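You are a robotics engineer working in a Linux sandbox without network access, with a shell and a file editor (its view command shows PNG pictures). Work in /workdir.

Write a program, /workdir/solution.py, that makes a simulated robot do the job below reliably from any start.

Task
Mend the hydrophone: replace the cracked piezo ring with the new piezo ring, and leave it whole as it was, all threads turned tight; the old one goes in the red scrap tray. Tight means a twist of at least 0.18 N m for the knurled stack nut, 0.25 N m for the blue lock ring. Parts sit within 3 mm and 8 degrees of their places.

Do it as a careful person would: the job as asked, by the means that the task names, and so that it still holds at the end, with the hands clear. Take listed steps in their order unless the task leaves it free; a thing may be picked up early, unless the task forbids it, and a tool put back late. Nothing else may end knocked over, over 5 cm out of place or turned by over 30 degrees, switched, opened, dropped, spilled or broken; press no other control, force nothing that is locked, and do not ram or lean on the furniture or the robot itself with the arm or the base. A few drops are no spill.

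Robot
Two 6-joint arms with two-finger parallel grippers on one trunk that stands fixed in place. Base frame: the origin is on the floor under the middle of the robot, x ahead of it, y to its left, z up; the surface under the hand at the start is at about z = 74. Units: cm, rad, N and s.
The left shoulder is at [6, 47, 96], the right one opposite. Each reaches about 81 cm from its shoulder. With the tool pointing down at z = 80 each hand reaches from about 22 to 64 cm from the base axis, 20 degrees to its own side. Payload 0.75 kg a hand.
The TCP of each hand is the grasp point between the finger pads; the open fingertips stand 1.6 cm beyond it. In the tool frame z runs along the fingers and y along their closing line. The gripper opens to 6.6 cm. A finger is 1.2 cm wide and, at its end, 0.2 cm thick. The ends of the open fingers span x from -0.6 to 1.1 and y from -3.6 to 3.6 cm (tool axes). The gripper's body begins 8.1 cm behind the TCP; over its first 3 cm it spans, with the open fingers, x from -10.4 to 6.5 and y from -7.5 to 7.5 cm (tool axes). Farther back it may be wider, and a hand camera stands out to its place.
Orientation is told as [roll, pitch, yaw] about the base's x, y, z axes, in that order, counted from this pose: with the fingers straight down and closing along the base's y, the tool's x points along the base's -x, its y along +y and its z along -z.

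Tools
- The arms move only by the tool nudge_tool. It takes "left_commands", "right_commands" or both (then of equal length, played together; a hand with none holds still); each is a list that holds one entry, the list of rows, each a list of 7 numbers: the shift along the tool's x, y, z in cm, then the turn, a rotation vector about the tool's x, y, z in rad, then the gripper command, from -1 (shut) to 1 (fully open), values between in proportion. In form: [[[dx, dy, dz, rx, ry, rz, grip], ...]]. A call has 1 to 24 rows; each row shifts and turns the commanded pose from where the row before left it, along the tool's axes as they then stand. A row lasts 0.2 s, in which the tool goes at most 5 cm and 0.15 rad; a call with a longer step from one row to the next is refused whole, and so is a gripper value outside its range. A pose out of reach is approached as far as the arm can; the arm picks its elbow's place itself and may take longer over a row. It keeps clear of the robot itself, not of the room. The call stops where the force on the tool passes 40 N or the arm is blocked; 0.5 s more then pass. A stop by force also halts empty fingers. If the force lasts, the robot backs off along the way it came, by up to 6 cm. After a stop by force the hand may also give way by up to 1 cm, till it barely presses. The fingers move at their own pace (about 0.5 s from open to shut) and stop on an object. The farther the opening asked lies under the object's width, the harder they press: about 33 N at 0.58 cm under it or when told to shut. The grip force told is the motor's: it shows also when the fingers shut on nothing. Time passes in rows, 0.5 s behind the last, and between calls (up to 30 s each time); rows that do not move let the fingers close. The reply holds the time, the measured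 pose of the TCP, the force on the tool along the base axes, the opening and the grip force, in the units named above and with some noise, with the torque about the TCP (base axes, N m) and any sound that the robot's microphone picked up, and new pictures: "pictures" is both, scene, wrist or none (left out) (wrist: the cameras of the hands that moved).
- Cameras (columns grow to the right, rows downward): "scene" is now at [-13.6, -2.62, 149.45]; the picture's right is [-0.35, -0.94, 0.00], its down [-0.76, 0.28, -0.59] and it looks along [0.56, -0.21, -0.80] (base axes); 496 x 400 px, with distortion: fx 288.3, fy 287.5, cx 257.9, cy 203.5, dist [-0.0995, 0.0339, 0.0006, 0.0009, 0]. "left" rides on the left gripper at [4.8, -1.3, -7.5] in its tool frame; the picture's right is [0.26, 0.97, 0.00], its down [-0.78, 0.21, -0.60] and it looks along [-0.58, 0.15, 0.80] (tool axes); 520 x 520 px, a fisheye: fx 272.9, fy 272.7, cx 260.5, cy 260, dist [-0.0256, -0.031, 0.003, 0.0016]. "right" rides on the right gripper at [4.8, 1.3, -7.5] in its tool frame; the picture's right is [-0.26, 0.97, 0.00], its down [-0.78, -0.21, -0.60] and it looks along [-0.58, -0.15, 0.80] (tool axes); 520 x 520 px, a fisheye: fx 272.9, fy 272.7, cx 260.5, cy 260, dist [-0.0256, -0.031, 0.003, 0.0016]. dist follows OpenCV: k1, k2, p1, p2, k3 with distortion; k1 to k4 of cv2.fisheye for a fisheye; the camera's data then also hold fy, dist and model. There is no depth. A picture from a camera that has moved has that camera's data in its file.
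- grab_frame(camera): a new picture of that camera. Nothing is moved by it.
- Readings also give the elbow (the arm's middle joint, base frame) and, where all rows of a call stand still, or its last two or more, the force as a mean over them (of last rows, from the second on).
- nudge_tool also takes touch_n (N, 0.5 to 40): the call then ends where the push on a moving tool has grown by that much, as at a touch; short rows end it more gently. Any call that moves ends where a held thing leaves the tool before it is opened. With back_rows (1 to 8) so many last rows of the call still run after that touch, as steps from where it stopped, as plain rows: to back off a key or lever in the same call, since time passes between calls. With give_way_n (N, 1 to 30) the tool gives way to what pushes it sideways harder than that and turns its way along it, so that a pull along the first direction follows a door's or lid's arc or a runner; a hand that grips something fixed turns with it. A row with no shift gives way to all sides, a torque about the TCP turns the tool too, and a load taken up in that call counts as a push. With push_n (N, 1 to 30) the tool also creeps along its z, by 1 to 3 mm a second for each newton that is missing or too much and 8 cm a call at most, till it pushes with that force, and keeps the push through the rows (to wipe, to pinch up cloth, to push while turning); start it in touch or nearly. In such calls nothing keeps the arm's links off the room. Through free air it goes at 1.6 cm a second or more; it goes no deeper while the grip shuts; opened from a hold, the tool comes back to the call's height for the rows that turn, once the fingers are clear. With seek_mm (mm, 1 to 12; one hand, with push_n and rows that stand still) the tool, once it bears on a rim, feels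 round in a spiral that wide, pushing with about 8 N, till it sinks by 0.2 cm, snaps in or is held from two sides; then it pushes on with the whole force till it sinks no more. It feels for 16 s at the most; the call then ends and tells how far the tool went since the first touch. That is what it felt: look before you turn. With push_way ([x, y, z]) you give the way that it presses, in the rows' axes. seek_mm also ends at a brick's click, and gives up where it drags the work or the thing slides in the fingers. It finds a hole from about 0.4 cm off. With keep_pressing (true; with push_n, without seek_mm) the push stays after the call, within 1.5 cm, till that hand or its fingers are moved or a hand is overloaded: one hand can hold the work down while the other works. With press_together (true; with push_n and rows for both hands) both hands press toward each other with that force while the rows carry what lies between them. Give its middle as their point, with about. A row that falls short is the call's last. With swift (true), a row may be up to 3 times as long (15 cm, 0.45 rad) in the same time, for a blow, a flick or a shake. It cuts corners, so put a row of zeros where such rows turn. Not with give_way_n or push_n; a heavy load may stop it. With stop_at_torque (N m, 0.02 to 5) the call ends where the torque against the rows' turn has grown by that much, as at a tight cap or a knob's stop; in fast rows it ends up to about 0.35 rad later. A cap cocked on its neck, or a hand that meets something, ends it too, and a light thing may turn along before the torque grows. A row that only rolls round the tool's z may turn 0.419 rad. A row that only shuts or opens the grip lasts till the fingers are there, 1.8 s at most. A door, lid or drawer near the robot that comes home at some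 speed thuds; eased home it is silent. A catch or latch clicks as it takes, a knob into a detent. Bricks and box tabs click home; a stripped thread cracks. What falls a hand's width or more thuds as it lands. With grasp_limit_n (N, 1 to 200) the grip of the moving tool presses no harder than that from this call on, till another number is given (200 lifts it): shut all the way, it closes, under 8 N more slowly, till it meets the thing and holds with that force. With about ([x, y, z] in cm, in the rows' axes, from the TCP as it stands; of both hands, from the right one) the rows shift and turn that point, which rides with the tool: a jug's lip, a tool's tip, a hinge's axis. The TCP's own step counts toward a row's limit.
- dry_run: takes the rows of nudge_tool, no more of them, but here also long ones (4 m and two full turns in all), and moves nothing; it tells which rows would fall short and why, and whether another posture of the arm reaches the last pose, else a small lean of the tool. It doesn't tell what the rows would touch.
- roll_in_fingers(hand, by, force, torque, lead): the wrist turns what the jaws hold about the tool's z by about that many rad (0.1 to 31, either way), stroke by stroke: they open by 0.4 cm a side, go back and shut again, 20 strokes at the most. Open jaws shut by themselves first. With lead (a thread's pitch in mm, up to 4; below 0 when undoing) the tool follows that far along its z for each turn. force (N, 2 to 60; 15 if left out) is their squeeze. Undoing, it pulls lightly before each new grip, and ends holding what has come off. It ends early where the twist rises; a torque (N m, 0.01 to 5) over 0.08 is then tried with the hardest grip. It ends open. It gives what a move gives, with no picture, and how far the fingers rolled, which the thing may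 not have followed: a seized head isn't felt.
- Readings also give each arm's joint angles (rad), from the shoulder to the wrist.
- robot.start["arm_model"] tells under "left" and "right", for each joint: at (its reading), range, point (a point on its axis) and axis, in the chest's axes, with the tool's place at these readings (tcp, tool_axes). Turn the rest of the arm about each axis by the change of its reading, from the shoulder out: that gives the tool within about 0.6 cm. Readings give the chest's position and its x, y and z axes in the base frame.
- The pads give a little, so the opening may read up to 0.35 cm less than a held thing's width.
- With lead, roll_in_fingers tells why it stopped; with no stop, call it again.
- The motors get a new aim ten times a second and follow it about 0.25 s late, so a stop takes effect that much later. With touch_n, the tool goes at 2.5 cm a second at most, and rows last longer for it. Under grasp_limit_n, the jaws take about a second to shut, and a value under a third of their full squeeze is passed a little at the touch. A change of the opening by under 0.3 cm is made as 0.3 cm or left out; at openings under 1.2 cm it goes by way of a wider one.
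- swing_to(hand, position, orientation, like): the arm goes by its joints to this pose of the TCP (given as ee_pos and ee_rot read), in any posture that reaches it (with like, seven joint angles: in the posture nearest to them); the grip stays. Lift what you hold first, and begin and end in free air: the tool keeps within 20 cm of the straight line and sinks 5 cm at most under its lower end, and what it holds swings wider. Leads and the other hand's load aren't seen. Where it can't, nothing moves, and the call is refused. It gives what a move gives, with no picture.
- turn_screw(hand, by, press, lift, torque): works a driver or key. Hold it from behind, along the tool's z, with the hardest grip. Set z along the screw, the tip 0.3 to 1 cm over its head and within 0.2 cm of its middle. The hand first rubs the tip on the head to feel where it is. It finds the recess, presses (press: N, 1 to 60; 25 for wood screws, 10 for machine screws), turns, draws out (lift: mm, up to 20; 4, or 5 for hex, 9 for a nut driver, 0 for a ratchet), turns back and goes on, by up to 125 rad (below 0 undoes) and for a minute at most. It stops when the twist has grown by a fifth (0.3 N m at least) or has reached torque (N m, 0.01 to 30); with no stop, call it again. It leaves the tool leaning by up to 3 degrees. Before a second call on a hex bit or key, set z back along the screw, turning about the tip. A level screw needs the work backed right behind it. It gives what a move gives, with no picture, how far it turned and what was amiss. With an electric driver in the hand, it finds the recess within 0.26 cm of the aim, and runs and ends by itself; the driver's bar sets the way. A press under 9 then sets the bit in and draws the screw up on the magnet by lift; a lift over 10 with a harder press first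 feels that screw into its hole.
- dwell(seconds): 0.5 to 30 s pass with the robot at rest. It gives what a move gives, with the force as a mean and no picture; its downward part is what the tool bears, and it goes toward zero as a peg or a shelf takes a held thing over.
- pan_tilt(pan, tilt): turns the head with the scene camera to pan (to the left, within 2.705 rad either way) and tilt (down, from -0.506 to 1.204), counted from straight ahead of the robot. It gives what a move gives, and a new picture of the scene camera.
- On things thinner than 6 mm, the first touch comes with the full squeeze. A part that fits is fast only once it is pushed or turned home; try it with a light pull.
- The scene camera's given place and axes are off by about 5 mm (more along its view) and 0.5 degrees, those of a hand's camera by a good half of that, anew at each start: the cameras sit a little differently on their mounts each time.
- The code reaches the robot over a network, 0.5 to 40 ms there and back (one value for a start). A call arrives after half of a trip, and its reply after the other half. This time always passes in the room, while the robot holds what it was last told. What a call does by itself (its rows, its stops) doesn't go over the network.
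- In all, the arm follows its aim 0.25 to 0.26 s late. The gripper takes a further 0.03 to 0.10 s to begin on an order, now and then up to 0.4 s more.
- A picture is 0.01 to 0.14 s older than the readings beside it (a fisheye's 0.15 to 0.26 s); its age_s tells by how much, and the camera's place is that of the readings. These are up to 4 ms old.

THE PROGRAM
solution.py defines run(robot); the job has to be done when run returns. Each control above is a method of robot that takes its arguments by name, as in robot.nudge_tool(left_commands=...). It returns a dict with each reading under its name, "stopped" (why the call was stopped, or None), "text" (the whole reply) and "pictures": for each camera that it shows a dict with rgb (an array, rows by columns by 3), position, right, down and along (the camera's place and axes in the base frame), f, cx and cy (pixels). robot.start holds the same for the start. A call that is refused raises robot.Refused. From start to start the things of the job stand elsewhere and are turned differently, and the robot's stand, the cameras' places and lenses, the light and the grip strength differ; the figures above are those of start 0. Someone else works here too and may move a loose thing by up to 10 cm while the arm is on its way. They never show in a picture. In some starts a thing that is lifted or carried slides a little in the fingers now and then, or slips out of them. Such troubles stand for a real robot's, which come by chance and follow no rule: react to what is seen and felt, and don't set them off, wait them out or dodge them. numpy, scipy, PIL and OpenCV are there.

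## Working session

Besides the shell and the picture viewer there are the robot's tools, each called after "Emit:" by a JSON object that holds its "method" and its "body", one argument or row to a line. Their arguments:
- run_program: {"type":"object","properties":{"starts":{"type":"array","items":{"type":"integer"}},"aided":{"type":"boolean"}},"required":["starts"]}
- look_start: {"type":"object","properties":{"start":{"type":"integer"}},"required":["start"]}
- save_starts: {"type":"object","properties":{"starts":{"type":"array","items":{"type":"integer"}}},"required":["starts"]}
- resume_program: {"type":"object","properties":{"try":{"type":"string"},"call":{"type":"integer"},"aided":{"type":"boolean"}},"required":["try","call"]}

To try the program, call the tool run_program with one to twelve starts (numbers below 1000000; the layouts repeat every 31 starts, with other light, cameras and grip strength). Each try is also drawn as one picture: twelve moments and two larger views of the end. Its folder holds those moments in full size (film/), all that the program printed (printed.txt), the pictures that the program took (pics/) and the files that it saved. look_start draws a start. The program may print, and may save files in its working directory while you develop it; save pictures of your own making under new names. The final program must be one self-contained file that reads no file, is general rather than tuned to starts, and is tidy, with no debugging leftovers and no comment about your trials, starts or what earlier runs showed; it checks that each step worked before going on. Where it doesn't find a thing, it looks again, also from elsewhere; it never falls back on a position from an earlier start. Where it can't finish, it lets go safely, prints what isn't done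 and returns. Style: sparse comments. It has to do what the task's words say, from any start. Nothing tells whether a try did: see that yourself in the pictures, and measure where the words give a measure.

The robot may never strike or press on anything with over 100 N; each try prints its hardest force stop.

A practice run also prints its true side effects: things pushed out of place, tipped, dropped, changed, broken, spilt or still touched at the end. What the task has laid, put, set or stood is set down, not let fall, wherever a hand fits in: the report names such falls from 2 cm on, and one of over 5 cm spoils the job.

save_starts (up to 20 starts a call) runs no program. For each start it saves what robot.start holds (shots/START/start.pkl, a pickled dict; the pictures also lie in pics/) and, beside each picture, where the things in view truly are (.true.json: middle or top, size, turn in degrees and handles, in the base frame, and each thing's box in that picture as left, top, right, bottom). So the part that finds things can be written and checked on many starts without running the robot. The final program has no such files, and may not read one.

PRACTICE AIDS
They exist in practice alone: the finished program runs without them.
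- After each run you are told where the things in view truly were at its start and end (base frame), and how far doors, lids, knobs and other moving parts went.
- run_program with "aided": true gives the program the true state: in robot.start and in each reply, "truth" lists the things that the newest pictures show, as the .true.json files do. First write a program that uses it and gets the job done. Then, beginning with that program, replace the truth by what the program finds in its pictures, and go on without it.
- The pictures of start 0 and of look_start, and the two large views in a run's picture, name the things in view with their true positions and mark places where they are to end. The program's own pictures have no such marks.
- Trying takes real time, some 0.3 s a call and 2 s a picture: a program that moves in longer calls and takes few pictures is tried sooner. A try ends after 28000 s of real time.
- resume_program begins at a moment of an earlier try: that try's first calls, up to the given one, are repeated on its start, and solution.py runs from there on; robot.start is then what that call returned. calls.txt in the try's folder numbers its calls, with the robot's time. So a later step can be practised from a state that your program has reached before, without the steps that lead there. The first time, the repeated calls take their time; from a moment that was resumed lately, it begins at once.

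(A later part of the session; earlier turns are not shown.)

```bash
cd /workdir; cat dev/g7.py; cat dev/g4.py; for s in 35 36 37 38; do echo == $s; grep PRINT runs/042_start$s/dbg.txt | cut -c1-220; done
```

```text
KEY = {'new piezo ring': 'piezo ring', 'lower piezo ring': 'piezo', 'upper piezo ring': 'piezo', 'brass electrode': 'electr', 'green insulator': 'insul', 'stack nut': 'stack nut', 'black cap': 'phone cap', 'yellow cage': 'cage'}
def tru(j, *k): return tr(j.link.reply, *k)
def near(j, part, a):
    return tr({'truth': [t for t in j.link.reply.get('truth', []) if gap(t.get('centre', (0, 0)), a.p) < 3 and KEY[part.name] in t['name'] and abs(t['centre'][2] - a.p[2] + part.grip[2] - part.height / 2) < 1 + part.skirt * 5]})
def body(j): return tru(j, 'hydrophone b')[5:]
hook(Assembly, 'line_up', lambda r, j, part, *a: dbg('   lined up', part.name, r[0], 'hang', part.hang, 'tilt', np.degrees(rotvec(r[1] @ j.worker.R.T)).round(1), near(j, part, j.worker)))
hook(Assembly, 'find_cracked', lambda r, j: dbg('   cracked', r.name, tru(j, 'cracked')))
def _shift(r, a, p, *k, **o):
    j = JOB[0]; h = j.held; dbg('     shift #%d' % a.link.robot.n, 'to', p, 'off', a.p - p, 'F', a.reading('wrist_force'), h and near(j, h[1], a), body(j)[-7:])
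hook(Arm, 'shift', _shift)
hook(Assembly, 'wiggle', lambda r, j, p, *k: dbg('     WIGGLE #%d' % j.link.robot.n, 'off', j.worker.p - p, 'F', j.worker.reading('wrist_force'), near(j, j.held[1], j.worker), body(j)[-7:]))
hook(Assembly, 'comes_up', lambda r, j, pull: dbg('     comes_up', pull, r))
hook(Assembly, 'lower', lambda r, j, part, *k: dbg('   lowered', part.name, 'to %.2f' % r))
hook(Arm, 'settle', lambda r, a, p, *k, **o: dbg('     settle #%d' % a.link.robot.n, r, a.p - p, 'bias', a.bias))
hook(Turning, 'turn', lambda r, j, part, way, **o: dbg('     turn #%d' % j.link.robot.n, 'u %.2f' % part.undone, 'yaw %.2f' % j.yaw, r, j.worker.p, 'Tz', j.worker.twist, 'Fz', j.worker.push, j.worker.width, tru(j, 'stack nut' if part.thread is NUT_THREAD else 'lock'), body(j)))
hook(Turning, 'twist', lambda r, j, part: dbg('   TWIST', part.name, r, 'u %.2f' % part.undone, 'idle %.2f' % np.median(j.idle_twists)))
def _lay(r, j, spot, R): dbg('   laid', j.lying[-1].name, j.lying[-1].foot)
hook(Handling, 'lay', _lay)
def name(j):
    j.cracked = j.attempt(j.find_cracked); j.new.seat, j.cracked.mark = j.cracked.seat, 'cracks'
def off(i): return lambda j: (j.cracked is None or i >= j.parts.index(j.cracked)) and j.attempt(j.take_off, j.parts[i])
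def on(i): return lambda j: i >= j.parts.index(j.cracked) and j.attempt(j.put_on, j.new if j.parts[i] is j.cracked else j.parts[i])
TABLE_ = [('setup', lambda j: j.attempt(j.set_up)), ('off6', off(6)), ('off5', off(5)), ('name', name)]
TABLE_ += [('off%d' % i, off(i)) for i in range(4, -1, -1)] + [('on%d' % i, on(i)) for i in range(7)]
TABLE_ += [('unhold', lambda j: j.attempt(j.unhold)), ('scrap', lambda j: j.attempt(j.scrap, j.cracked)), ('back', lambda j: j.attempt(j.put_back)), ('home', Job.withdraw)]
RNG = np.random.default_rng(3)
def state(j, part): return [(t['centre'], t['tilt'], t['yaw']) for n, t in j.link.robot.truth.items() if KEY[part.name] in n and t['centre'][2] < 78.5]
def rim(i):
    def f(j):
        part, arm = j.parts[i], j.worker
        try:
            j.unhold(); spot = j.free_spot(part, 5 if i == 5 else 3)
            for a, b in ((40, -45), (35, -45), (-40, 45), (-40, 50)):
                R = best_pose(arm, part.foot + part.grip, rad(a), j.blocks(but=part), part.opening)[1]
                T = best_pose(arm, spot + 1.5 * UP, rad(b), j.blocks(but=part), part.opening)[1]
                if R is not None and T is not None: break
            grip = part.grip; part.grip = part.height * (0.5 if i == 5 else 0.55) * UP
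            ok = R is not None and T is not None and j.pick(arm, part, R); part.grip = grip
            if not ok: dbg('PRINT no rim test'); return
        except Trouble as t:
            dbg('PRINT no rim test', t); part.grip = grip; j.attempt(j.recover, t); return
        part.hang = part.hang + part.height / 2 * arm.R[2] - (part.radius + 0.1) * T[2]; j.lay(spot, T)
        dbg('PRINT RIM', part.name, part.foot); j.lose(part, part.foot + RNG.normal(0, 3, 3) * [1, 1, 0]); j.attempt(j.recover, Dropped()); dbg('PRINT REGAINED', part.foot, state(j, part))
    return f
hook(Assembly, 'on_top', lambda r, j, part: dbg('PRINT on_top', part.name, r))
hook(Bench, 'seek', lambda r, j, part: dbg('PRINT seek', part.name, r.foot, r.axis, round(r.score, 2), state(j, part)))
hook(Handling, 'tipping', lambda r, j, part, axis: dbg('PRINT tipping', r[0] and (r[0].side, r[1], r[2][:, 2], r[3][:, 2])))
def is_start(robot, *ids):
    def same(i):
        S = pickle.load(open('/workdir/shots/%d/start.pkl' % i, 'rb'))
        return norm(np.array(S['left_ee_pos']) - robot.start['left_ee_pos']) < .02 and np.abs(S['pictures']['scene']['rgb'].mean() - robot.start['pictures']['scene']['rgb'].mean()) < .5
    return any(map(same, ids))
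def after(table, name, extra):
    i = [n for n, _ in table].index(name) + 1
    return table[:i] + [(name + 'x', extra)] + table[i:]
def run(robot):
    T = TABLE_
    if is_start(robot, 35, 37, 38): T = after(T, 'off5', rim(5))
    if is_start(robot, 36, 38):
        for i in (4, 3, 2, 1): T = after(T, 'off%d' % i, rim(i))
    dbg(time.ctime()); steps(robot, T); dbg(time.ctime())
KEY = {'new piezo ring': 'piezo ring', 'lower piezo ring': 'piezo', 'upper piezo ring': 'piezo', 'brass electrode': 'electr', 'green insulator': 'insul', 'stack nut': 'stack nut', 'black cap': 'phone cap', 'yellow cage': 'cage'}
def tru(j, *k): return tr(j.link.reply, *k)
def near(j, part, a):
    return tr({'truth': [t for t in j.link.reply.get('truth', []) if gap(t.get('centre', (0, 0)), a.p) < 3 and KEY[part.name] in t['name'] and abs(t['centre'][2] - a.p[2] + part.grip[2] - part.height / 2) < 1 + part.skirt * 5]})
def body(j): return tru(j, 'hydrophone b')[5:]
hook(Assembly, 'line_up', lambda r, j, part, *a: dbg('   lined up', part.name, r[0], 'hang', part.hang, 'tilt', np.degrees(rotvec(r[1] @ j.worker.R.T)).round(1), near(j, part, j.worker)))
hook(Assembly, 'find_cracked', lambda r, j: dbg('   cracked', r.name, tru(j, 'cracked')))
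def _shift(r, a, p, *k, **o):
    j = JOB[0]; h = j.held; dbg('     shift #%d' % a.link.robot.n, 'to', p, 'off', a.p - p, 'F', a.reading('wrist_force'), h and near(j, h[1], a), body(j)[-7:])
hook(Arm, 'shift', _shift)
hook(Assembly, 'wiggle', lambda r, j, p, *k: dbg('     WIGGLE #%d' % j.link.robot.n, 'off', j.worker.p - p, 'F', j.worker.reading('wrist_force'), near(j, j.held[1], j.worker), body(j)[-7:]))
hook(Assembly, 'comes_up', lambda r, j, pull: dbg('     comes_up', pull, r))
hook(Assembly, 'lower', lambda r, j, part, *k: dbg('   lowered', part.name, 'to %.2f' % r))
hook(Arm, 'settle', lambda r, a, p, *k, **o: dbg('     settle #%d' % a.link.robot.n, r, a.p - p, 'bias', a.bias))
hook(Turning, 'turn', lambda r, j, part, way, **o: dbg('     turn #%d' % j.link.robot.n, 'u %.2f' % part.undone, 'yaw %.2f' % j.yaw, r, j.worker.p, 'Tz', j.worker.twist, 'Fz', j.worker.push, j.worker.width, tru(j, 'stack nut' if part.thread is NUT_THREAD else 'lock'), body(j)))
hook(Turning, 'twist', lambda r, j, part: dbg('   TWIST', part.name, r, 'u %.2f' % part.undone, 'idle %.2f' % np.median(j.idle_twists)))
def _lay(r, j, spot, R): dbg('   laid', j.lying[-1].name, j.lying[-1].foot)
hook(Handling, 'lay', _lay)
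def name(j):
    j.cracked = j.attempt(j.find_cracked); j.new.seat, j.cracked.mark = j.cracked.seat, 'cracks'
def off(i): return lambda j: (j.cracked is None or i >= j.parts.index(j.cracked)) and j.attempt(j.take_off, j.parts[i])
def on(i): return lambda j: i >= j.parts.index(j.cracked) and j.attempt(j.put_on, j.new if j.parts[i] is j.cracked else j.parts[i])
TABLE_ = [('setup', lambda j: j.attempt(j.set_up)), ('off6', off(6)), ('off5', off(5)), ('name', name)]
TABLE_ += [('off%d' % i, off(i)) for i in range(4, -1, -1)] + [('on%d' % i, on(i)) for i in range(7)]
TABLE_ += [('unhold', lambda j: j.attempt(j.unhold)), ('scrap', lambda j: j.attempt(j.scrap, j.cracked)), ('back', lambda j: j.attempt(j.put_back)), ('home', Job.withdraw)]
def run(robot):
    dbg(time.ctime()); steps(robot, TABLE_); dbg(time.ctime())
== 35
PRINT no rim test the right hand cannot reach [ 30.9 -19.5  89. ]
PRINT Trying again: the right hand lost its load at [32.9 -1.6 81.2].
PRINT on_top lower piezo ring True
PRINT Trying again: the right hand lost its load at [32.9 -1.8 84.8].
PRINT on_top lower piezo ring True
== 36
PRINT RIM stack nut [ 43.65 -25.83  74.  ]
PRINT seek stack nut [ 43.46 -25.47  75.19] [1.   0.01 0.  ] 0.72 [([43.9, -25.7, 75.2], 90, 91.0)]
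PRINT tipping ('right', array([ 36., -16.,  74.]), array([ 0.26,  0.  , -0.97]), array([-0.06,  0.57, -0.82]))
PRINT seek stack nut [ 36.29 -16.12  74.  ] [0. 0. 1.] 0.74 [([36.3, -16.4, 74.4], 0, 44.0)]
PRINT REGAINED [ 36.29 -16.12  74.  ] [([36.3, -16.4, 74.4], 0, 44.0)]
PRINT RIM green insulator [ 43.18 -17.23  74.  ]
PRINT seek green insulator [ 42.8  -17.01  75.28] [0.99 0.16 0.  ] 0.8 [([43.2, -17.1, 75.3], 90, 99.0)]
PRINT tipping ('right', array([ 42., -19.,  74.]), array([ 0.26,  0.04, -0.97]), array([ 0.56, -0.12, -0.82]))
PRINT seek green insulator [ 42.42 -18.6   74.  ] [0. 0. 1.] 0.84 [([42.4, -18.8, 74.5], 0, -68.0)]
PRINT REGAINED [ 42.42 -18.6   74.  ] [([42.4, -18.8, 74.5], 0, -68.0)]
PRINT RIM upper piezo ring [ 40.77 -25.22  74.  ]
PRINT seek upper piezo ring [ 40.15 -25.39  75.36] [1.   0.05 0.  ] 0.68 [([40.8, -25.5, 75.3], 90, 93.0), ([36.1, -46.0, 74.4], 0, -90.0)]
PRINT tipping ('right', array([39.,  5., 74.]), array([-0.26, -0.01, -0.97]), array([ 0.57,  0.08, -0.82]))
PRINT seek upper piezo ring [39.26  4.76 74.  ] [0. 0. 1.] 0.8 [([39.0, 4.6, 74.7], 180, 97.0), ([36.1, -46.0, 74.4], 0, -90.0)]
PRINT REGAINED [39.26  4.76 74.  ] [([39.0, 4.6, 74.7], 180, 97.0), ([36.1, -46.0, 74.4], 0, -90.0)]
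PRINT RIM brass electrode [ 32.14 -10.53  74.  ]
PRINT on_top brass electrode False
PRINT seek brass electrode [32.24 -9.91 75.31] [ 0.52 -0.85  0.  ] 0.78 [([32.5, -10.5, 75.3], 90, 32.0)]
PRINT tipping ('right', array([ 36., -10.,  74.]), array([-0.14,  0.22, -0.97]), array([-0.11,  0.56, -0.82]))
PRINT seek brass electrode [36.25 -9.81 74.  ] [0. 0. 1.] 0.84 [([36.2, -10.1, 74.4], 0, 120.0)]
PRINT REGAINED [36.25 -9.81 74.  ] [([36.2, -10.1, 74.4], 0, 120.0)]
== 37
PRINT RIM black cap [ 47.58 -21.58  74.  ]
PRINT seek black cap [ 51.72 -22.36  75.83] [-1.   -0.04  0.  ] 0.65 [([47.9, -22.8, 75.9], 90, 93.0)]
PRINT tipping ('right', array([ 42., -22.,  74.]), array([ 0.77,  0.03, -0.64]), array([ 0.62, -0.17, -0.77]))
PRINT seek black cap [ 42.44 -21.8   74.  ] [0. 0. 1.] 0.86 [([42.2, -22.1, 77.5], 0, -141.0)]
PRINT REGAINED [ 42.44 -21.8   74.  ] [([42.2, -22.1, 77.5], 0, -141.0)]
PRINT seek upper piezo ring [ 28.96 -16.47  74.  ] [0. 0. 1.] 0.81 [([28.7, -17.0, 74.7], 0, -23.0), ([38.1, -46.1, 74.4], 0, -90.0), ([31.3, -11.4, 74.7], 0, 24.0)]
PRINT Trying again: the yellow cage could not be gripped to turn it.
PRINT on_top yellow cage True
PRINT Trying again: the fingers do not come to rest at the lower piezo ring.
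PRINT Trying again: the fingers do not come to rest at the lower piezo ring.
PRINT Trying again: the left arm got no further than [49.2  9.4 93.3].
== 38
PRINT RIM black cap [ 47.48 -21.98  74.  ]
PRINT seek black cap [ 49.5 -19.1  75.9] [-0.49 -0.87  0.  ] 0.66 [([47.4, -22.2, 75.9], 90, -29.0)]
PRINT tipping ('right', array([ 48., -22.,  74.]), array([ 0.38,  0.67, -0.64]), array([ 0.1 ,  0.63, -0.77]))
PRINT seek black cap [ 47.42 -21.5   74.  ] [0. 0. 1.] 0.83 [([47.1, -21.5, 77.5], 0, -130.0)]
PRINT REGAINED [ 47.42 -21.5   74.  ] [([47.1, -21.5, 77.5], 0, -130.0)]
PRINT RIM stack nut [ 37.29 -17.    74.  ]
PRINT seek stack nut [ 36.7  -17.07  75.24] [0.28 0.96 0.  ] 0.71 [([36.5, -16.6, 75.2], 90, 165.0)]
PRINT tipping ('right', array([ 48., -31.,  74.]), array([ 0.07,  0.25, -0.97]), array([-0.19, -0.54, -0.82]))
PRINT seek stack nut [ 48.15 -30.32  74.  ] [0. 0. 1.] 0.83 [([47.8, -30.4, 74.4], 0, -152.0)]
PRINT REGAINED [ 48.15 -30.32  74.  ] [([47.8, -30.4, 74.4], 0, -152.0)]
PRINT RIM green insulator [ 43.35 -26.57  74.  ]
PRINT seek green insulator [ 42.83 -26.68  75.26] [0.5  0.87 0.  ] 0.69 [([42.8, -26.3, 75.3], 90, 150.0)]
PRINT tipping ('right', array([ 36., -22.,  74.]), array([-0.13, -0.22, -0.97]), array([ 0.  ,  0.57, -0.82]))
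PRINT seek green insulator [ 36.14 -22.78  74.  ] [0. 0. 1.] 0.79 [([35.8, -22.8, 74.5], 180, 123.0)]
PRINT REGAINED [ 36.14 -22.78  74.  ] [([35.8, -22.8, 74.5], 180, 123.0)]
PRINT ^^^^^
```

```bash
cd /workdir; tail -25 runs/042_start38/dbg.txt | cut -c1-200; echo; grep -n "unhold done" runs/042_start37/dbg.txt; sed -n '/unhold done/,$p' runs/042_start37/dbg.txt | cut -c1-220; grep -h TWIST runs/042_*/dbg.txt; grep -c "Trying again" runs/042_*/dbg.txt;  grep "Trying again" runs/042_start{39,43,46,47,49,50}/dbg.txt
```

```text
    ~~~~~~~~~~^^^^^^^^^^^^^^^^^^^^^^^^^^^^^^^^^^^
  File "solution.py", line 1497, in bring
    self.go(arm, foot - R @ part.hang, R, CRUISE - 0.5 - part.hang @ R[2], 0.6 if part.height > 2 else 1.)
    ~~~~~~~^^^^^^^^^^^^^^^^^^^^^^^^^^^^^^^^^^^^^^^^^^^^^^^^^^^^^^^^^^^^^^^^^^^^^^^^^^^^^^^^^^^^^^^^^^^^^^^
  File "solution.py", line 1085, in go
    arm.go(p, R, level, haste)
    ~~~~~~^^^^^^^^^^^^^^^^^^^^
  File "solution.py", line 608, in go
    self.follow(way[1:], swift=True)
    ~~~~~~~~~~~^^^^^^^^^^^^^^^^^^^^^
  File "solution.py", line 564, in follow
    return self.send([*aims, aims[-1], *[rest + 0.3 * lead * PLAY] * exact], **options)
           ~~~~~~~~~^^^^^^^^^^^^^^^^^^^^^^^^^^^^^^^^^^^^^^^^^^^^^^^^^^^^^^^^^^^^^^^^^^^
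  File "solution.py", line 546, in send
    raise Dropped(f'the {self.side} hand lost its load at {np.round(self.p, 1)}')
<run_path>.Dropped: the right hand lost its load at [ 40.9 -23.4  88.9]

PRINT ^^^^^
  File "solution.py", line 546, in send
    raise Dropped(f'the {self.side} hand lost its load at {np.round(self.p, 1)}')
<run_path>.Dropped: the right hand lost its load at [ 40.9 -23.4  88.9]

== off2 done #404 t=792 real 1716 calls 1620 body [36.6, -4.4, 79.5] y-8 t0
real 1716 s
Mon Dec 28 09:56:07 2026

711:== unhold done #642 t=1267 real 3329 calls 3159 body [34.9, -1.3, 79.5] y-9 t0
== unhold done #642 t=1267 real 3329 calls 3159 body [34.9, -1.3, 79.5] y-9 t0
   tray Tray(middle=array([51.12, 12.75, 74.  ]), angle=np.float32(8.116377e-08)) tray [50.6, 12.3, 75.2] y179 t0
     fit #646 h1.4 [ 31.95 -11.23  74.13] tilt [0.5 1.1] s 0.71
     settle #648 True [-0.02  0.07 -0.04] bias [-0.   -0.66  0.98]
     settle #651 False [-0.   -0.29  0.29] bias [-0.   -0.66  0.98]
     settle #653 True [-0.1  -0.08 -0.23] bias [ 0.08 -0.6   1.48]
     settle #656 False [ 0.09 -0.2   0.3 ] bias [ 0.08 -0.6   1.48]
     settle #658 True [0.06 0.09 0.14] bias [ 0.03 -0.64  1.74]
     settle #661 False [ 0.15 -0.15  0.44] bias [ 0.03 -0.64  1.74]
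PRINT Trying again: the fingers do not come to rest at the lower piezo ring.
   tray Tray(middle=array([51.12, 12.75, 74.  ]), angle=np.float32(8.116377e-08)) tray [50.6, 12.3, 75.2] y179 t0
     fit #670 h1.4 [ 31.9  -11.2   74.15] tilt [0.4 0.5] s 0.72
     settle #673 False [ 0.13 -0.2   0.45] bias [ 0.03 -0.64  1.74]
     settle #676 False [0.08 0.01 0.33] bias [ 0.03 -0.64  1.74]
     settle #678 True [0.08 0.02 0.14] bias [ 0.01 -0.67  1.95]
     settle #681 False [ 0.09 -0.17  0.49] bias [ 0.01 -0.67  1.95]
     settle #682 True [0.   0.01 0.23] bias [ 0.01 -0.68  1.87]
     settle #685 False [ 0.08 -0.32  0.75] bias [ 0.01 -0.68  1.87]
PRINT Trying again: the fingers do not come to rest at the lower piezo ring.
   tray Tray(middle=array([51.12, 12.75, 74.  ]), angle=np.float32(8.116377e-08)) tray [50.6, 12.3, 75.2] y179 t0
PRINT Trying again: the left arm got no further than [49.2  9.4 93.3].
   tray Tray(middle=array([51.12, 12.75, 74.  ]), angle=np.float32(0.0)) tray [50.6, 12.3, 75.2] y179 t0
     fit #703 h1.4 [ 31.93 -11.22  74.14] tilt [0.8 0.7] s 0.70
     settle #706 True [ 0.    0.03 -0.08] bias [-0.15 -0.97  2.06]
     settle #709 False [ 0.18 -0.15  0.25] bias [-0.15 -0.97  2.06]
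     settle #711 True [0.21 0.04 0.1 ] bias [-0.23 -1.33  2.44]
     settle #714 False [ 0.22 -0.22  0.29] bias [-0.23 -1.33  2.44]
     settle #716 True [ 0.1  -0.04 -0.24] bias [-0.3  -1.26  2.78]
     settle #719 False [ 0.15 -0.18  0.28] bias [-0.3  -1.26  2.78]
   grip #720 l [ 32.35 -11.37  74.71] yaw -20 F [-2.1, 5.9, 0.7] T [-0.12, -0.1, -0.05] w 2.68
     settle #723 True [-0.13 -0.05  0.19] bias [ 0.11 -1.32  2.54]
     shift #724 to [51.13 12.46 74.81] off [-0.04 -0.12  0.21] F [-7.0, 3.6, 2.8] cracked [50.9, 12.5, 75.2] y-46 t2  y-9 t0
   laid lower piezo ring [51.08 12.63 74.4 ]
   tray Tray(middle=array([51.12, 12.75, 74.  ]), angle=np.float32(8.116377e-08)) tray [50.6, 12.3, 75.2] y179 t0
     fit #729 h1.4 [51.44 13.04 73.21] tilt [-3.8  0.2] s 0.90
== scrap done #729 t=1393 real 3495 calls 3323 body [34.9, -1.3, 79.5] y-9 t0
     fit #732 h7.8 [35.01 -1.72 78.83] tilt [0.3 0.1] s 0.67
     settle #733 True [-0.2  -0.24  0.05] bias [ 0.07  0.08 -0.02]
     shift #734 to [35.06 -1.69 80.1 ] off [-0.07 -0.07  0.01] F [0.5, 1.1, 1.7] None  y-9 t0
     settle #737 True [ 0.06  0.11 -0.11] bias [-0.02 -0.1  -0.38]
   grip #738 r [35.07 -1.57 78.48] yaw 67 F [-0.8, -2.4, -0.3] T [0.14, -0.22, -0.05] w 5.6
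     fit #745 h7.8 [35.46 -1.8  78.98] tilt [ 0.1 -0. ] s 0.66
     settle #746 True [-0.03 -0.23 -0.17] bias [ 0.12 -1.24  2.6 ]
     shift #747 to [35.53 -1.83 80.1 ] off [-0.02 -0.14  0.23] F [1.0, -2.6, 2.5] None y-27 t0
     settle #748 True [ 0.03 -0.17  0.03] bias [ 0.11 -1.18  2.59]
   grip #749 l [35.49 -1.9  78.56] yaw -52 F [-7.4, 11.9, -0.6] T [-0.26, -0.05, 0.02] w 5.52
== back done #754 t=1439 real 3592 calls 3419 body [36.1, 16.8, 79.5] y-26 t0
== home done #760 t=1446 real 3600 calls 3426 body [36.1, 16.8, 79.5] y-26 t0
real 3600 s
Mon Dec 28 10:28:05 2026
   TWIST stack nut True u -0.08 idle 0.06
   TWIST yellow cage True u 0.01 idle 0.11
   TWIST stack nut True u -0.07 idle 0.11
   TWIST yellow cage True u 0.00 idle 0.13
   TWIST stack nut True u -0.03 idle 0.09
   TWIST yellow cage True u 0.02 idle 0.14
   TWIST stack nut True u -0.03 idle 0.14
   TWIST yellow cage True u -0.01 idle 0.11
   TWIST stack nut True u -0.02 idle 0.10
   TWIST yellow cage True u -0.00 idle 0.13
   TWIST stack nut True u -0.02 idle 0.11
   TWIST yellow cage True u -0.01 idle 0.13
   TWIST stack nut True u -0.15 idle 0.14
   TWIST yellow cage True u -0.04 idle 0.14
   TWIST stack nut True u -0.13 idle 0.09
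   TWIST yellow cage True u -0.03 idle 0.12
   TWIST stack nut True u -0.34 idle 0.09
   TWIST yellow cage True u 0.04 idle 0.15
runs/042_start35/dbg.txt:2
runs/042_start36/dbg.txt:0
runs/042_start37/dbg.txt:4
runs/042_start38/dbg.txt:0
runs/042_start39/dbg.txt:0
runs/042_start43/dbg.txt:0
runs/042_start46/dbg.txt:1
runs/042_start47/dbg.txt:0
runs/042_start49/dbg.txt:0
runs/042_start50/dbg.txt:2
runs/042_start46/dbg.txt:PRINT Trying again: the left hand lost its load at [30.2 21.1 87.3].
runs/042_start50/dbg.txt:PRINT Trying again: the right hand lost its load at [ 40.7 -36.6  89.2].
runs/042_start50/dbg.txt:PRINT Trying again: the left hand lost its load at [28.5 -0.1 86.4].
```

```bash
cd /workdir; cat src/a_geom.py src/d_arm.py src/h_plan.py src/i_part.py
```

```text
"""Replace the cracked piezo ring of the hydrophone. Lengths in cm, angles in rad."""
from collections import namedtuple
from copy import copy
from functools import partial
from itertools import product

import cv2
import numpy as np
from scipy.ndimage import maximum_filter
from scipy.optimize import least_squares
from scipy.spatial.transform import Rotation

TABLE = 74.0
PAD = np.array([0.37, 0, 1.6])  # from the TCP to the middle of the fingertips: the point that all poses refer to
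UP = np.array([0., 0., 1.])
DOWN = np.diag([-1., 1., -1.])
norm = np.linalg.norm
rad = np.radians
TURN = 2 * np.pi


class Trouble(Exception):
    """A step could not be finished."""


class Dropped(Trouble):
    """What the hand held has left it."""


def unit(v):
    return v / norm(v, axis=-1, keepdims=True)


def wrap(a):
    return (a + np.pi) % (2 * np.pi) - np.pi


def rotation(v):
    return cv2.Rodrigues(np.asarray(v, float))[0]


def rotvec(R):
    return Rotation.from_matrix(R).as_rotvec()


def heading(a):
    return np.array([np.cos(a), np.sin(a), 0.])


def bearing(v):
    return np.arctan2(v[1], v[0])


def at(xy, z):
    return np.array([xy[0], xy[1], z], float)


def gap(a, b):
    return np.hypot(a[0] - b[0], a[1] - b[1])


def tool(yaw, lean=0.):
    """Fingers down, leaning forward along yaw; the camera trails and the bracket leads."""
    return rotation(yaw * UP) @ rotation([0, -lean, 0]) @ DOWN


def flipped(yaw, lean):
    """As tool(), rolled by half a turn: the camera is on top."""
    return tool(yaw, lean) @ np.diag([-1., -1., 1.])


def upright(axis):
    """The least rotation that takes the vertical to axis."""
    return rotation(np.cross(UP, axis) / np.sinc(np.arccos(np.clip(axis[2], -1, 1)) / np.pi))


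class Kinematics:
    def __init__(self, start, side):
        model = start['arm_model'][side]
        self.used = [i for i, a in enumerate(model['axis']) if norm(a) > 0.5]
        axes, origin = np.array(start['chest axes'], float).T, np.array(start['chest position'], float)
        self.zero = np.array(model['at'])[self.used]
        self.range = np.array(model['range'])[self.used]
        self.points = np.array(model['point'])[self.used] @ axes.T + origin
        self.axes = unit(np.array(model['axis'])[self.used] @ axes.T)
        self.frame = Rotation.from_matrix(axes @ np.array(model['tool_axes']).T).as_matrix()
        self.pad = axes @ np.array(model['tcp']) + origin + self.frame @ PAD
        self.shoulder = self.points[1]

    def forward(self, q, jacobian=False):
        R, t, axes, points = np.eye(3), np.zeros(3), [], []
        for axis, point, angle in zip(self.axes, self.points, q - self.zero):
            axes.append(R @ axis)
            points.append(R @ point + t)
            Q = rotation(axis * angle)
            t, R = R @ (point - Q @ point) + t, R @ Q
        p = R @ self.pad + t
        if not jacobian:
            return p, R @ self.frame
        axes = np.array(axes)
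        return p, R @ self.frame, np.vstack([np.cross(axes, p - np.array(points)).T, axes.T])

    def inverse(self, p, R, q):
        """Joints for a pose near q, and the error that is left."""
        weight = np.array([1, 1, 1, 30, 30, 30.])
        q = np.array(q, float)
        for _ in range(40):
            p0, R0, J = self.forward(q, True)
            e = np.r_[p - p0, rotvec(R @ R0.T)] * weight
            if norm(e) < 1e-3:
                break
            J = J * weight[:, None]
            step = np.linalg.solve(J.T @ J + 0.05 * np.eye(6), J.T @ e)
            q = q + step * min(1, 0.3 / np.abs(step).max())
        return q, norm(e)

    def room(self, q):
        return min((q - self.range[:, 0]).min(), (self.range[:, 1] - q).min())




# How far each joint's command has to lead before friction lets the joint go.
PLAY = np.array([6.0, 14.0, 7.5, 1.6, 1.6, 5.0]) * 1e-3
SAG = np.array([0, -0.006, 0, 0, 0, 0])
SOFTNESS = np.array([0, 3.8, 4.4, 0, 0, 0]) * 1e-5  # rad per N cm
PACE = np.array([0.14, 0.14, 0.14, 0.2, 0.2, 0.35])
OPENING = 6.6
WRIST = 21.


class Link:
    """The robot, and its newest readings."""

    def __init__(self, robot):
        self.robot, self.reply = robot, robot.start

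    def call(self, name, **arguments):
        try:
            reply = getattr(self.robot, name)(**arguments)
        except self.robot.Refused as refusal:
            raise Trouble(f'{name} was refused: {refusal}') from None
        if 'left_ee_pos' in reply:
            self.reply = reply
        return reply


class Arm:
    """One arm. Joints q are the motors' readings plus the offsets found by calibration."""

    def __init__(self, link, side):
        self.link, self.side = link, side
        self.kin = Kinematics(link.robot.start, side)
        self.offset = np.zeros(6)
        self.opening = self.told = OPENING
        self.least_width = -1.
        self.solved = (None, None)
        self.command, self.bias = self.read_pose(), np.zeros(3)
        self.sights, self.mount_score = [], 0.
        view = View(link.robot.start['pictures'][side])
        p, R = self.read_pose()
        self.eye, self.gaze = self.mount = (view.p - p) @ R, R.T @ view.R

    def reading(self, name):
        return self.link.reply[f'{self.side}_{name}']

    def read_pose(self):
        R = Rotation.from_euler('xyz', self.reading('ee_rot')).as_matrix() @ DOWN
        return self.reading('ee_pos') + R @ PAD, R

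    @property
    def motors(self):
        """The joint readings are coarse; the tool's reading refines them."""
        if self.solved[0] != self.link.reply['t']:
            coarse = np.array(self.reading('joint angles'))[self.kin.used]
            self.solved = self.link.reply['t'], self.kin.inverse(*self.read_pose(), coarse)[0]
        return self.solved[1]

    @property
    def q(self):
        return self.motors + self.offset

    @property
    def p(self):
        return self.kin.forward(self.q)[0]

    @property
    def R(self):
        return self.kin.forward(self.q)[1]

    @property
    def width(self):
        return self.reading('grip_width')

    @property
    def push(self):
        return self.reading('wrist_force')[2]

    @property
    def twist(self):
        return self.reading('ft_torque')[2]

    def facing(self, p):
        return bearing(p - self.kin.shoulder)

    def solve(self, p, R, near=None, room=0.06):
        """Joints for a pose, or None. Without near, the usual elbow-up posture with the wrist bent down."""
        if near is None:
            near = np.array([self.facing(p - WRIST * R[:, 2]) * self.kin.axes[0][2], 0.5, 1.3, 0, 1.2, 0])
            for _ in range(2):
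                near[5] += rotvec(self.kin.forward(near)[1].T @ R)[2]
            q, miss = self.kin.inverse(p, R, near)
            q[5] = wrap(q[5])
            miss += q[4] < 0.25
        else:
            q, miss = self.kin.inverse(p, R, near)
        return q if miss < 0.02 and self.kin.room(q - self.offset) > room else None

    def reaches(self, p, R, *levels):
        """True if the pose, also at these other levels, leaves all joints some room and the elbow bent."""
        if gap(p - WRIST * R[:, 2], self.kin.shoulder) > 64:
            return False
        return all(q is not None and q[2] > 0.45 for q in (self.solve(at(p, z), R, room=0.12) for z in (p[2], *levels)))

    def line(self, p, R, step, start=None):
        """Joints along the straight way to a pose."""
        q = self.q if start is None else start
        p0, R0 = self.kin.forward(q)
        turn, way = rotvec(R0.T @ R), []
        for s in np.linspace(0, 1, 2 + int(max(norm(p - p0) / step, norm(turn) / 0.12)))[1:]:
            q = self.solve(p0 + s * (p - p0), R0 @ rotation(s * turn), q, room=0.01)
            if q is None:
                raise Trouble(f'the {self.side} hand cannot reach {np.round(p, 1)}')
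            way.append(q)
        return way

    def ascent(self, level):
        """Joints straight up to a level, or up and a little back where the arm is stretched."""
        for back in range(8):
            p = at(self.p, level) - back * heading(self.facing(self.p))
            q = self.solve(p, self.R, self.q, room=0.01)
            if q is not None and q[2] > 0.3:
                break
        return self.line(p, self.R, 3.)

    def sweep(self, p, R, start, haste):
        """Joints on the way to a pose in free air: the tool goes straight and turns as the joints do."""
        q = self.solve(p, R)
        if q is None:
            raise Trouble(f'the {self.side} hand cannot reach {np.round(p, 1)}')
        p0, way = self.kin.forward(start)[0], []
        for s in np.linspace(0, 1, 2 + int(max(norm(p - p0) / 4, np.abs((q - start) / PACE).max()) / haste))[1:]:
            between = start + s * (q - start)
            straight = self.solve(p0 + s * (p - p0), self.kin.forward(between)[1], between)
            way.append(between if straight is None else straight)
        return way

    def send(self, aims=(), may_stop=False, **options):
        """Command motor angles in turn; a plain number among them is an opening for the jaws."""
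        if self.opening != self.told or not len(aims):
            aims = [self.opening, *aims]
        rows = []
        for aim in aims:
            p0, R0 = self.command
            if np.isscalar(aim):
                self.opening = self.told = aim
            else:
                p, R = self.kin.forward(aim + SAG)
                self.command = p + self.bias, R
            p, R = self.command
            shift, turn = (p - R @ PAD - p0 + R0 @ PAD) @ R0, rotvec(R0.T @ R)
            n = 1 + int(max(norm(shift) / 4.9, norm(turn) / (0.44 if options.get('swift') else 0.148)))
            grip = float(np.clip(2 * self.opening / OPENING - 1, -1, 1))
            rows += [[*(shift @ rotation(turn * i / n) / n).tolist(), *(turn / n).tolist(), grip] for i in range(n)]
        for chunk in np.array_split(rows, 1 + (len(rows) - 1) // 24):
            reply = self.link.call('nudge_tool', **{f'{self.side}_commands': [chunk.tolist()]}, **options)
            if reply['stopped']:
                self.command, self.bias = self.read_pose(), np.zeros(3)
                break
        if self.width < self.least_width:
            self.least_width = -1.
            raise Dropped(f'the {self.side} hand lost its load at {np.round(self.p, 1)}')
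        if reply['stopped'] and not may_stop:
            raise Trouble(f'the {self.side} hand was stopped at {np.round(self.p, 1)}: {reply["stopped"]}')
        return reply

    def follow(self, way, exact=False, **options):
        """Take the joints along a way, leading each by its play; an exact move ends in the middle of the play."""
        rest, lead, aims = self.motors, np.zeros(6), []
        for q in way:
            if np.isscalar(q):
                aims.append(q)
                continue
            moves = np.abs(q - self.offset - rest) > 0.2 * PLAY
            lead = np.where(moves, np.sign(q - self.offset - rest), lead)
            if exact and not aims:
                aims.append(rest + 0.8 * lead * PLAY)
            rest = np.where(moves, q - self.offset, rest)
            aims.append(rest + lead * PLAY)
        return self.send([*aims, aims[-1], *[rest + 0.3 * lead * PLAY] * exact], **options)

    def shift(self, p, R=None, step=3., **options):
        return self.follow(self.line(p, self.R if R is None else R, step), **options)

    def settle(self, p, R, within=0.1, step=1., tries=5):
        """Move till the readings agree with a pose; true if they do. Only then is what the misses taught kept."""
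        bias = self.bias
        for tried in range(tries + 1):
            if norm((self.p - p) / within) < 1 and norm(rotvec(self.R.T @ R)) < 0.04:
                return True
            if tried < tries:
                self.follow(self.line(p, R, step), exact=True)
                miss = np.clip(p - self.p, -0.6, 0.6)
                self.bias = self.bias + np.where(np.abs(miss) > 0.25, 0.7, 0.35) * miss
        if norm(self.p - p) > 0.25:
            self.bias = bias
        return False

    def orbit(self, p, yaw, by, step, rise=0., start=None):
        """Joints that turn the upright tool about the vertical through p."""
        q, way = self.q if start is None else start, []
        for s in np.linspace(0, 1, 2 + int(abs(by) / step))[1:]:
            q = self.solve(p + s * rise * UP, tool(yaw + s * by), q, room=0.01)
            if q is None:
                raise Trouble(f'the {self.side} wrist cannot turn that far')
            way.append(q)
        return way

    def pressing(self, way, force):
        """A way along a surface, with the joints strained so that the tool bears straight down on it."""
        return [q - force * SOFTNESS * self.kin.forward(q, True)[2][2] for q in way]

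    def go(self, p, R, level, haste=1.):
        """Up to a level, across and down again, unless the hand is as good as there."""
        way = [self.q]
        if gap(self.p, p) > 4 or norm(rotvec(self.R.T @ R)) > 0.3:
            if self.p[2] < level - 0.7:
                way += self.ascent(level)
                way += way[-1:]
            way += self.sweep(at(p, max(level, p[2])), R, way[-1], haste)
        if norm(self.kin.forward(way[-1])[0] - p) > 0.8:
            way += way[1:][-1:] + self.line(p, R, 3., way[-1])
        if way[1:]:
            self.follow(way[1:], swift=True)
        if norm(self.p - p) > 2.5:
            raise Trouble(f'the {self.side} arm got no further than {np.round(self.p, 1)}')

    def open(self, opening=OPENING):
        self.opening, self.least_width = opening, -1.
        self.send()

    def grip(self, force, low, high):
        """Shut the jaws; true if they stop between these widths."""
        self.opening = 0.
        self.send(grasp_limit_n=force)
        held = low <= self.width <= high
        self.least_width = low - 0.3 if held else -1.
        return held

    def relax(self):
        """Take the strain off whatever the hand touches."""
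        self.send([self.motors])

    def look(self):
        view = View(self.send(pictures='wrist')['pictures'][self.side])
        view.motors, view.width = self.motors, self.width
        return self.posed(view)

    def posed(self, view):
        p, R = self.kin.forward(view.motors + self.offset)
        view.p, view.R, view.hand = p + R @ self.eye, R @ self.gaze, (p, R, view.width)
        return view


LEANS = rad([0, 8, 15, 22, 29, 35, 42, 50])
HOLD_LEAN = rad(46)
CRUISE = TABLE + 15
HAND_OPENING, HOLD_OPENING = 4.4, 3.3
# The room to spare, and the holder's angle to the line from its shoulder, that are tried in turn.
HOLD_CHOICES = [(2., 36), (1.5, 36), (1., 36), (1., 48), (1., 24), (0.6, 36), (1., 60), (0.6, 48), (0.6, 24), (0.6, 60)]
Plan = namedtuple('Plan', 'worker holder mover station heading route spots margin')


def best_pose(arm, p, lean, blocks, opening):
    """The clearance and the orientation of the roomiest way to stand at p with this lean."""
    swings = rad(np.arange(-150, 151, 7.5))
    poses = np.array([tool(arm.facing(p) + swing, lean) for swing in swings])
    room = clearance(*hand_balls(p, poses, opening), blocks)
    for i in np.argsort((0.1 + lean) * np.abs(swings) - np.minimum(room, 2)):
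        if room[i] > 0 and arm.reaches(p, poses[i], CRUISE + p[2] - TABLE):
            return room[i], poses[i]
    return -1., None


def best_poses(arms, points, blocks, opening=HAND_OPENING):
    """The arm, and an orientation for each point, to take a thing from one to the next with the same lean."""
    best = (0., None, None)
    for arm in arms:
        for lean in LEANS:
            if max(gap(p, arm.kin.shoulder) for p in points) < 58 + 22 * np.sin(lean):
                rooms, poses = zip(*[best_pose(arm, p, lean, blocks, opening) for p in points])
                if min(rooms) > 1.2:
                    return arm, poses
                if min(rooms) > best[0] + 0.1 * bool(best[1]):
                    best = min(rooms), arm, poses
    return best[1:]


def hold_pose(foot, way, back=0.):
    """Where the holder pinches the cable gland, which points at it."""
    R = flipped(way, HOLD_LEAN)
    return foot - 3.5 * heading(way) + 1.75 * UP - back * R[:, 2], R


def drag_route(arm, start, goal, blocks, margin=1.):
    """A short and roomy way for the hydrophone, straight or with one bend, that keeps its gland off the blocks."""
    bends = (start + goal) / 2 + np.array([(x, y, 0) for x in range(-14, 15, 2) for y in range(-14, 15, 2)])
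    bends = bends[norm((bends - arm.kin.shoulder)[:, :2], axis=1) < max(64, gap(start, arm.kin.shoulder))]
    room = clearance(np.r_[np.linspace(start, bends, 12), np.linspace(bends, goal, 12)].swapaxes(0, 1), 4.2, blocks)
    cost = np.hypot(norm(bends - start, axis=1), norm(bends - goal, axis=1)) - 4 * np.minimum(room, 2.5)
    clear = room > min(margin, clearance(start[None], 4.2, blocks) - 0.1)
    return clear.any() and [start, bends[clear][cost[clear].argmin()], goal]


def parking(worker, station, way, mat, blocks, margin, edge):
    """Places for two tall and six small parts that the upright hand can get at, or None."""
    places = np.array([at((x, y), TABLE) for x in np.arange(26, 53, 1.25) for y in np.arange(-46, 30, 1.25)])
    places = places[over_mat(mat, places, edge) & (norm(places - station, axis=1) < 26)
                    & (unit(places - station + 1e-6) @ heading(way) > -0.6)]
    places = places[clearance(places[:, None], 3, blocks) > margin]
    distance = norm((places - worker.kin.shoulder)[:, :2], axis=1)
    poses = np.array([tool(worker.facing(station) + swing) for swing in rad(np.arange(-135, 136, 22.5))])
    balls = hand_balls(places[:, None] + 0.3 * UP, poses, HAND_OPENING)
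    room = clearance(*balls, blocks)
    for way_out in np.arange(8) * np.pi / 4:
        free, spots = room, []
        for radius, height, apart in [(2.9, 7.8, 7.), (1.9, 7., 6.)] + [(1.4, 1.4, 4.5 + margin / 2)] * 6:
            usable = np.flatnonzero((free.max(1) > margin) & (distance > 33) & (distance < 56 - (height > 2)))
            if not len(usable):
                break
            spots.append(places[usable[np.argmax(places[usable] @ heading(way_out + 0.2))]])
            free = np.minimum(free, clearance(*balls, [post(spots[-1], radius, TABLE + height)]))
            free = np.where(norm(places - spots[-1], axis=1, keepdims=True) < apart, -1, free)
        else:
            return spots
    return None


def make_plan(arms, mat, foot, tray, ring):
    """Choose the arms' roles, where the hydrophone is worked on, and where its parts are laid out."""
    fixed = surroundings(mat) + [tray_block(tray)]
    loose = [tray_block(tray), post(ring, 1.4, TABLE + 1.4), box(0, mat.front, -70, 70, TABLE + 1)]
    stations = np.array([at((x, y), TABLE) for x in np.arange(29, 54) for y in np.arange(-34, 24)])
    picker, poses = best_poses(arms, [ring + 0.4 * UP], surroundings(mat, ring[0] + 3) + tray_walls(tray))
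    if not picker:
        raise Trouble('the new piezo ring is out of reach')
    picking, choices = hand_balls(ring + 0.4 * UP, poses[0], HAND_OPENING), []
    for station in stations[over_mat(mat, stations, 4.5)]:
        worker, holder = sorted(arms, key=lambda arm: gap(station, arm.kin.shoulder))
        stretch = {arm: max(gap(p, arm.kin.shoulder) for p in (foot, station)) for arm in arms}
        mover = min(arms, key=lambda arm: stretch[arm] + 4 * (arm is holder))
        if 40 < gap(station, worker.kin.shoulder) < 54.5 and gap(station, holder.kin.shoulder) < 72:
            cramped = station[0] > 50 or gap(station, holder.kin.shoulder) > 69
            cramped += clearance(*picking, body_blocks(station)) < 1
            cost = gap(station, foot) + max(0, stretch[mover] - 57) + 10 * cramped
            choices += [(cost, worker, holder, mover, station)] * int(stretch[mover] < 67)
    for margin, swing in HOLD_CHOICES:
        for _, worker, holder, mover, station in sorted(choices, key=lambda choice: choice[0]):
            roomy = clearance(station[None], 4.2, loose) > margin
            route = roomy and drag_route(mover, foot, station, loose, margin / 2)
            for way in holder.facing(station) + rad([swing, -swing]) if route else ():
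                hand = [hold_pose(station, way + turn, back) for turn in (-0.1, 0.1) for back in (0, 4)]
                if min(clearance(*hand_balls(p, R, HOLD_OPENING), fixed) for p, R in hand) < margin / 2:
                    continue
                if np.cos(way - worker.facing(station)) > 0.7 or not all(holder.reaches(p, R) for p, R in hand):
                    continue
                blocks = fixed + body_blocks(station) + [loose[1]] + hand_blocks(*hold_pose(station, way), 1.2)
                spots_within = partial(parking, worker, station, way, mat, blocks, margin)
                if spots_within(2 + margin):
                    spots = next(filter(None, map(spots_within, (9, 7, 5.5, 2 + margin))))
                    return Plan(worker, holder, mover, station, way, route, spots, margin)
    raise Trouble('there is no room to work on the hydrophone')


STUD_TOP = 10.9
CAP_TOP = 11.8
# The level at which it is gripped when tight, pitch, turns, the widths that the jaws read on it, least twist in N m.
Thread = namedtuple('Thread', 'level pitch turns widths twist')
NUT_THREAD = Thread(10.45, 0.1, 6., (2.2, 2.58), 0.18)
RING_THREAD = Thread(4.6, 0.2, 3., (5.3, 5.9), 0.25)
CAP = Shape([(1.84, 0, 0, 6.52)], [(1.84, 0), (1.84, 6.52), (1.51, 7.)], [(1.84, 0, 6.52)], 7.)
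CAGE = Shape([(2.117, 1.9, 5.9, 7.8)], [(2.117, 7.8), (1.898, 7.8)], [(2.117, 5.9, 7.8)], 7.8)


def disc(radius, height):
    rims = [(radius, height), (radius, 0), (0.31, height)]
    return Shape([(radius, 0.31, 0, height)], rims, [(radius, 0, height)], height)


def stack_top(stack):
    return stack[-1].seat + stack[-1].height if stack else 5.5


def flange(stack):
    """The top of the body, which the discs of this stack hide in part."""
    return Shape([(2.44, 0, 0, 4.8), (1.45, 0, 4.8, stack_top(stack))], [(2.44, 4.8)], [], 4.8)


class Part:
    """Its seat is its height on the hydrophone; the fingertips take it at depth under its top and read width."""

    def __init__(self, name, shape, seat, depth, width, force=200, thread=None, mark=None):
        self.name, self.shape, self.seat, self.width, self.mark = name, shape, seat, width, mark
        self.force, self.thread, self.height, self.opening = force, thread, shape.top, width + 1.7
        self.grip = (shape.top - depth) * UP
        self.radius, self.skirt = (2.9, 0.6) if shape is CAGE else (shape.solids[0][0], 0.)
        self.foot = self.spot = self.hang = None
        self.undone, self.askew = 0., False

    def block(self):
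        return post(self.foot, self.radius, TABLE + self.height)

    def middle(self, fit):
        """The place on the bench under the middle of a fit."""
        return at(fit.foot + self.height / 2 * fit.axis, TABLE)


def piezo(name, seat):
    return Part(name, disc(1.418, 1.4), seat, 0.95, 2.7, 20)


def hydrophone():
    """What sits on the body, from the bottom up. The blue lock ring comes off with the cage."""
    return [piezo('lower piezo ring', 5.5), Part('brass electrode', disc(1.385, 0.8), 6.9, 0.45, 2.7, mark='brass'),
            piezo('upper piezo ring', 7.7), Part('green insulator', disc(1.4, 1.), 9.1, 0.65, 2.7, mark='green'),
            Part('stack nut', disc(1.27, 0.9), 10.1, 0.55, 2.45, thread=NUT_THREAD),
            Part('black cap', CAP, 4.8, 2., 3.55), Part('yellow cage', CAGE, 4.8, 1.3, 4.15, thread=RING_THREAD)]
```

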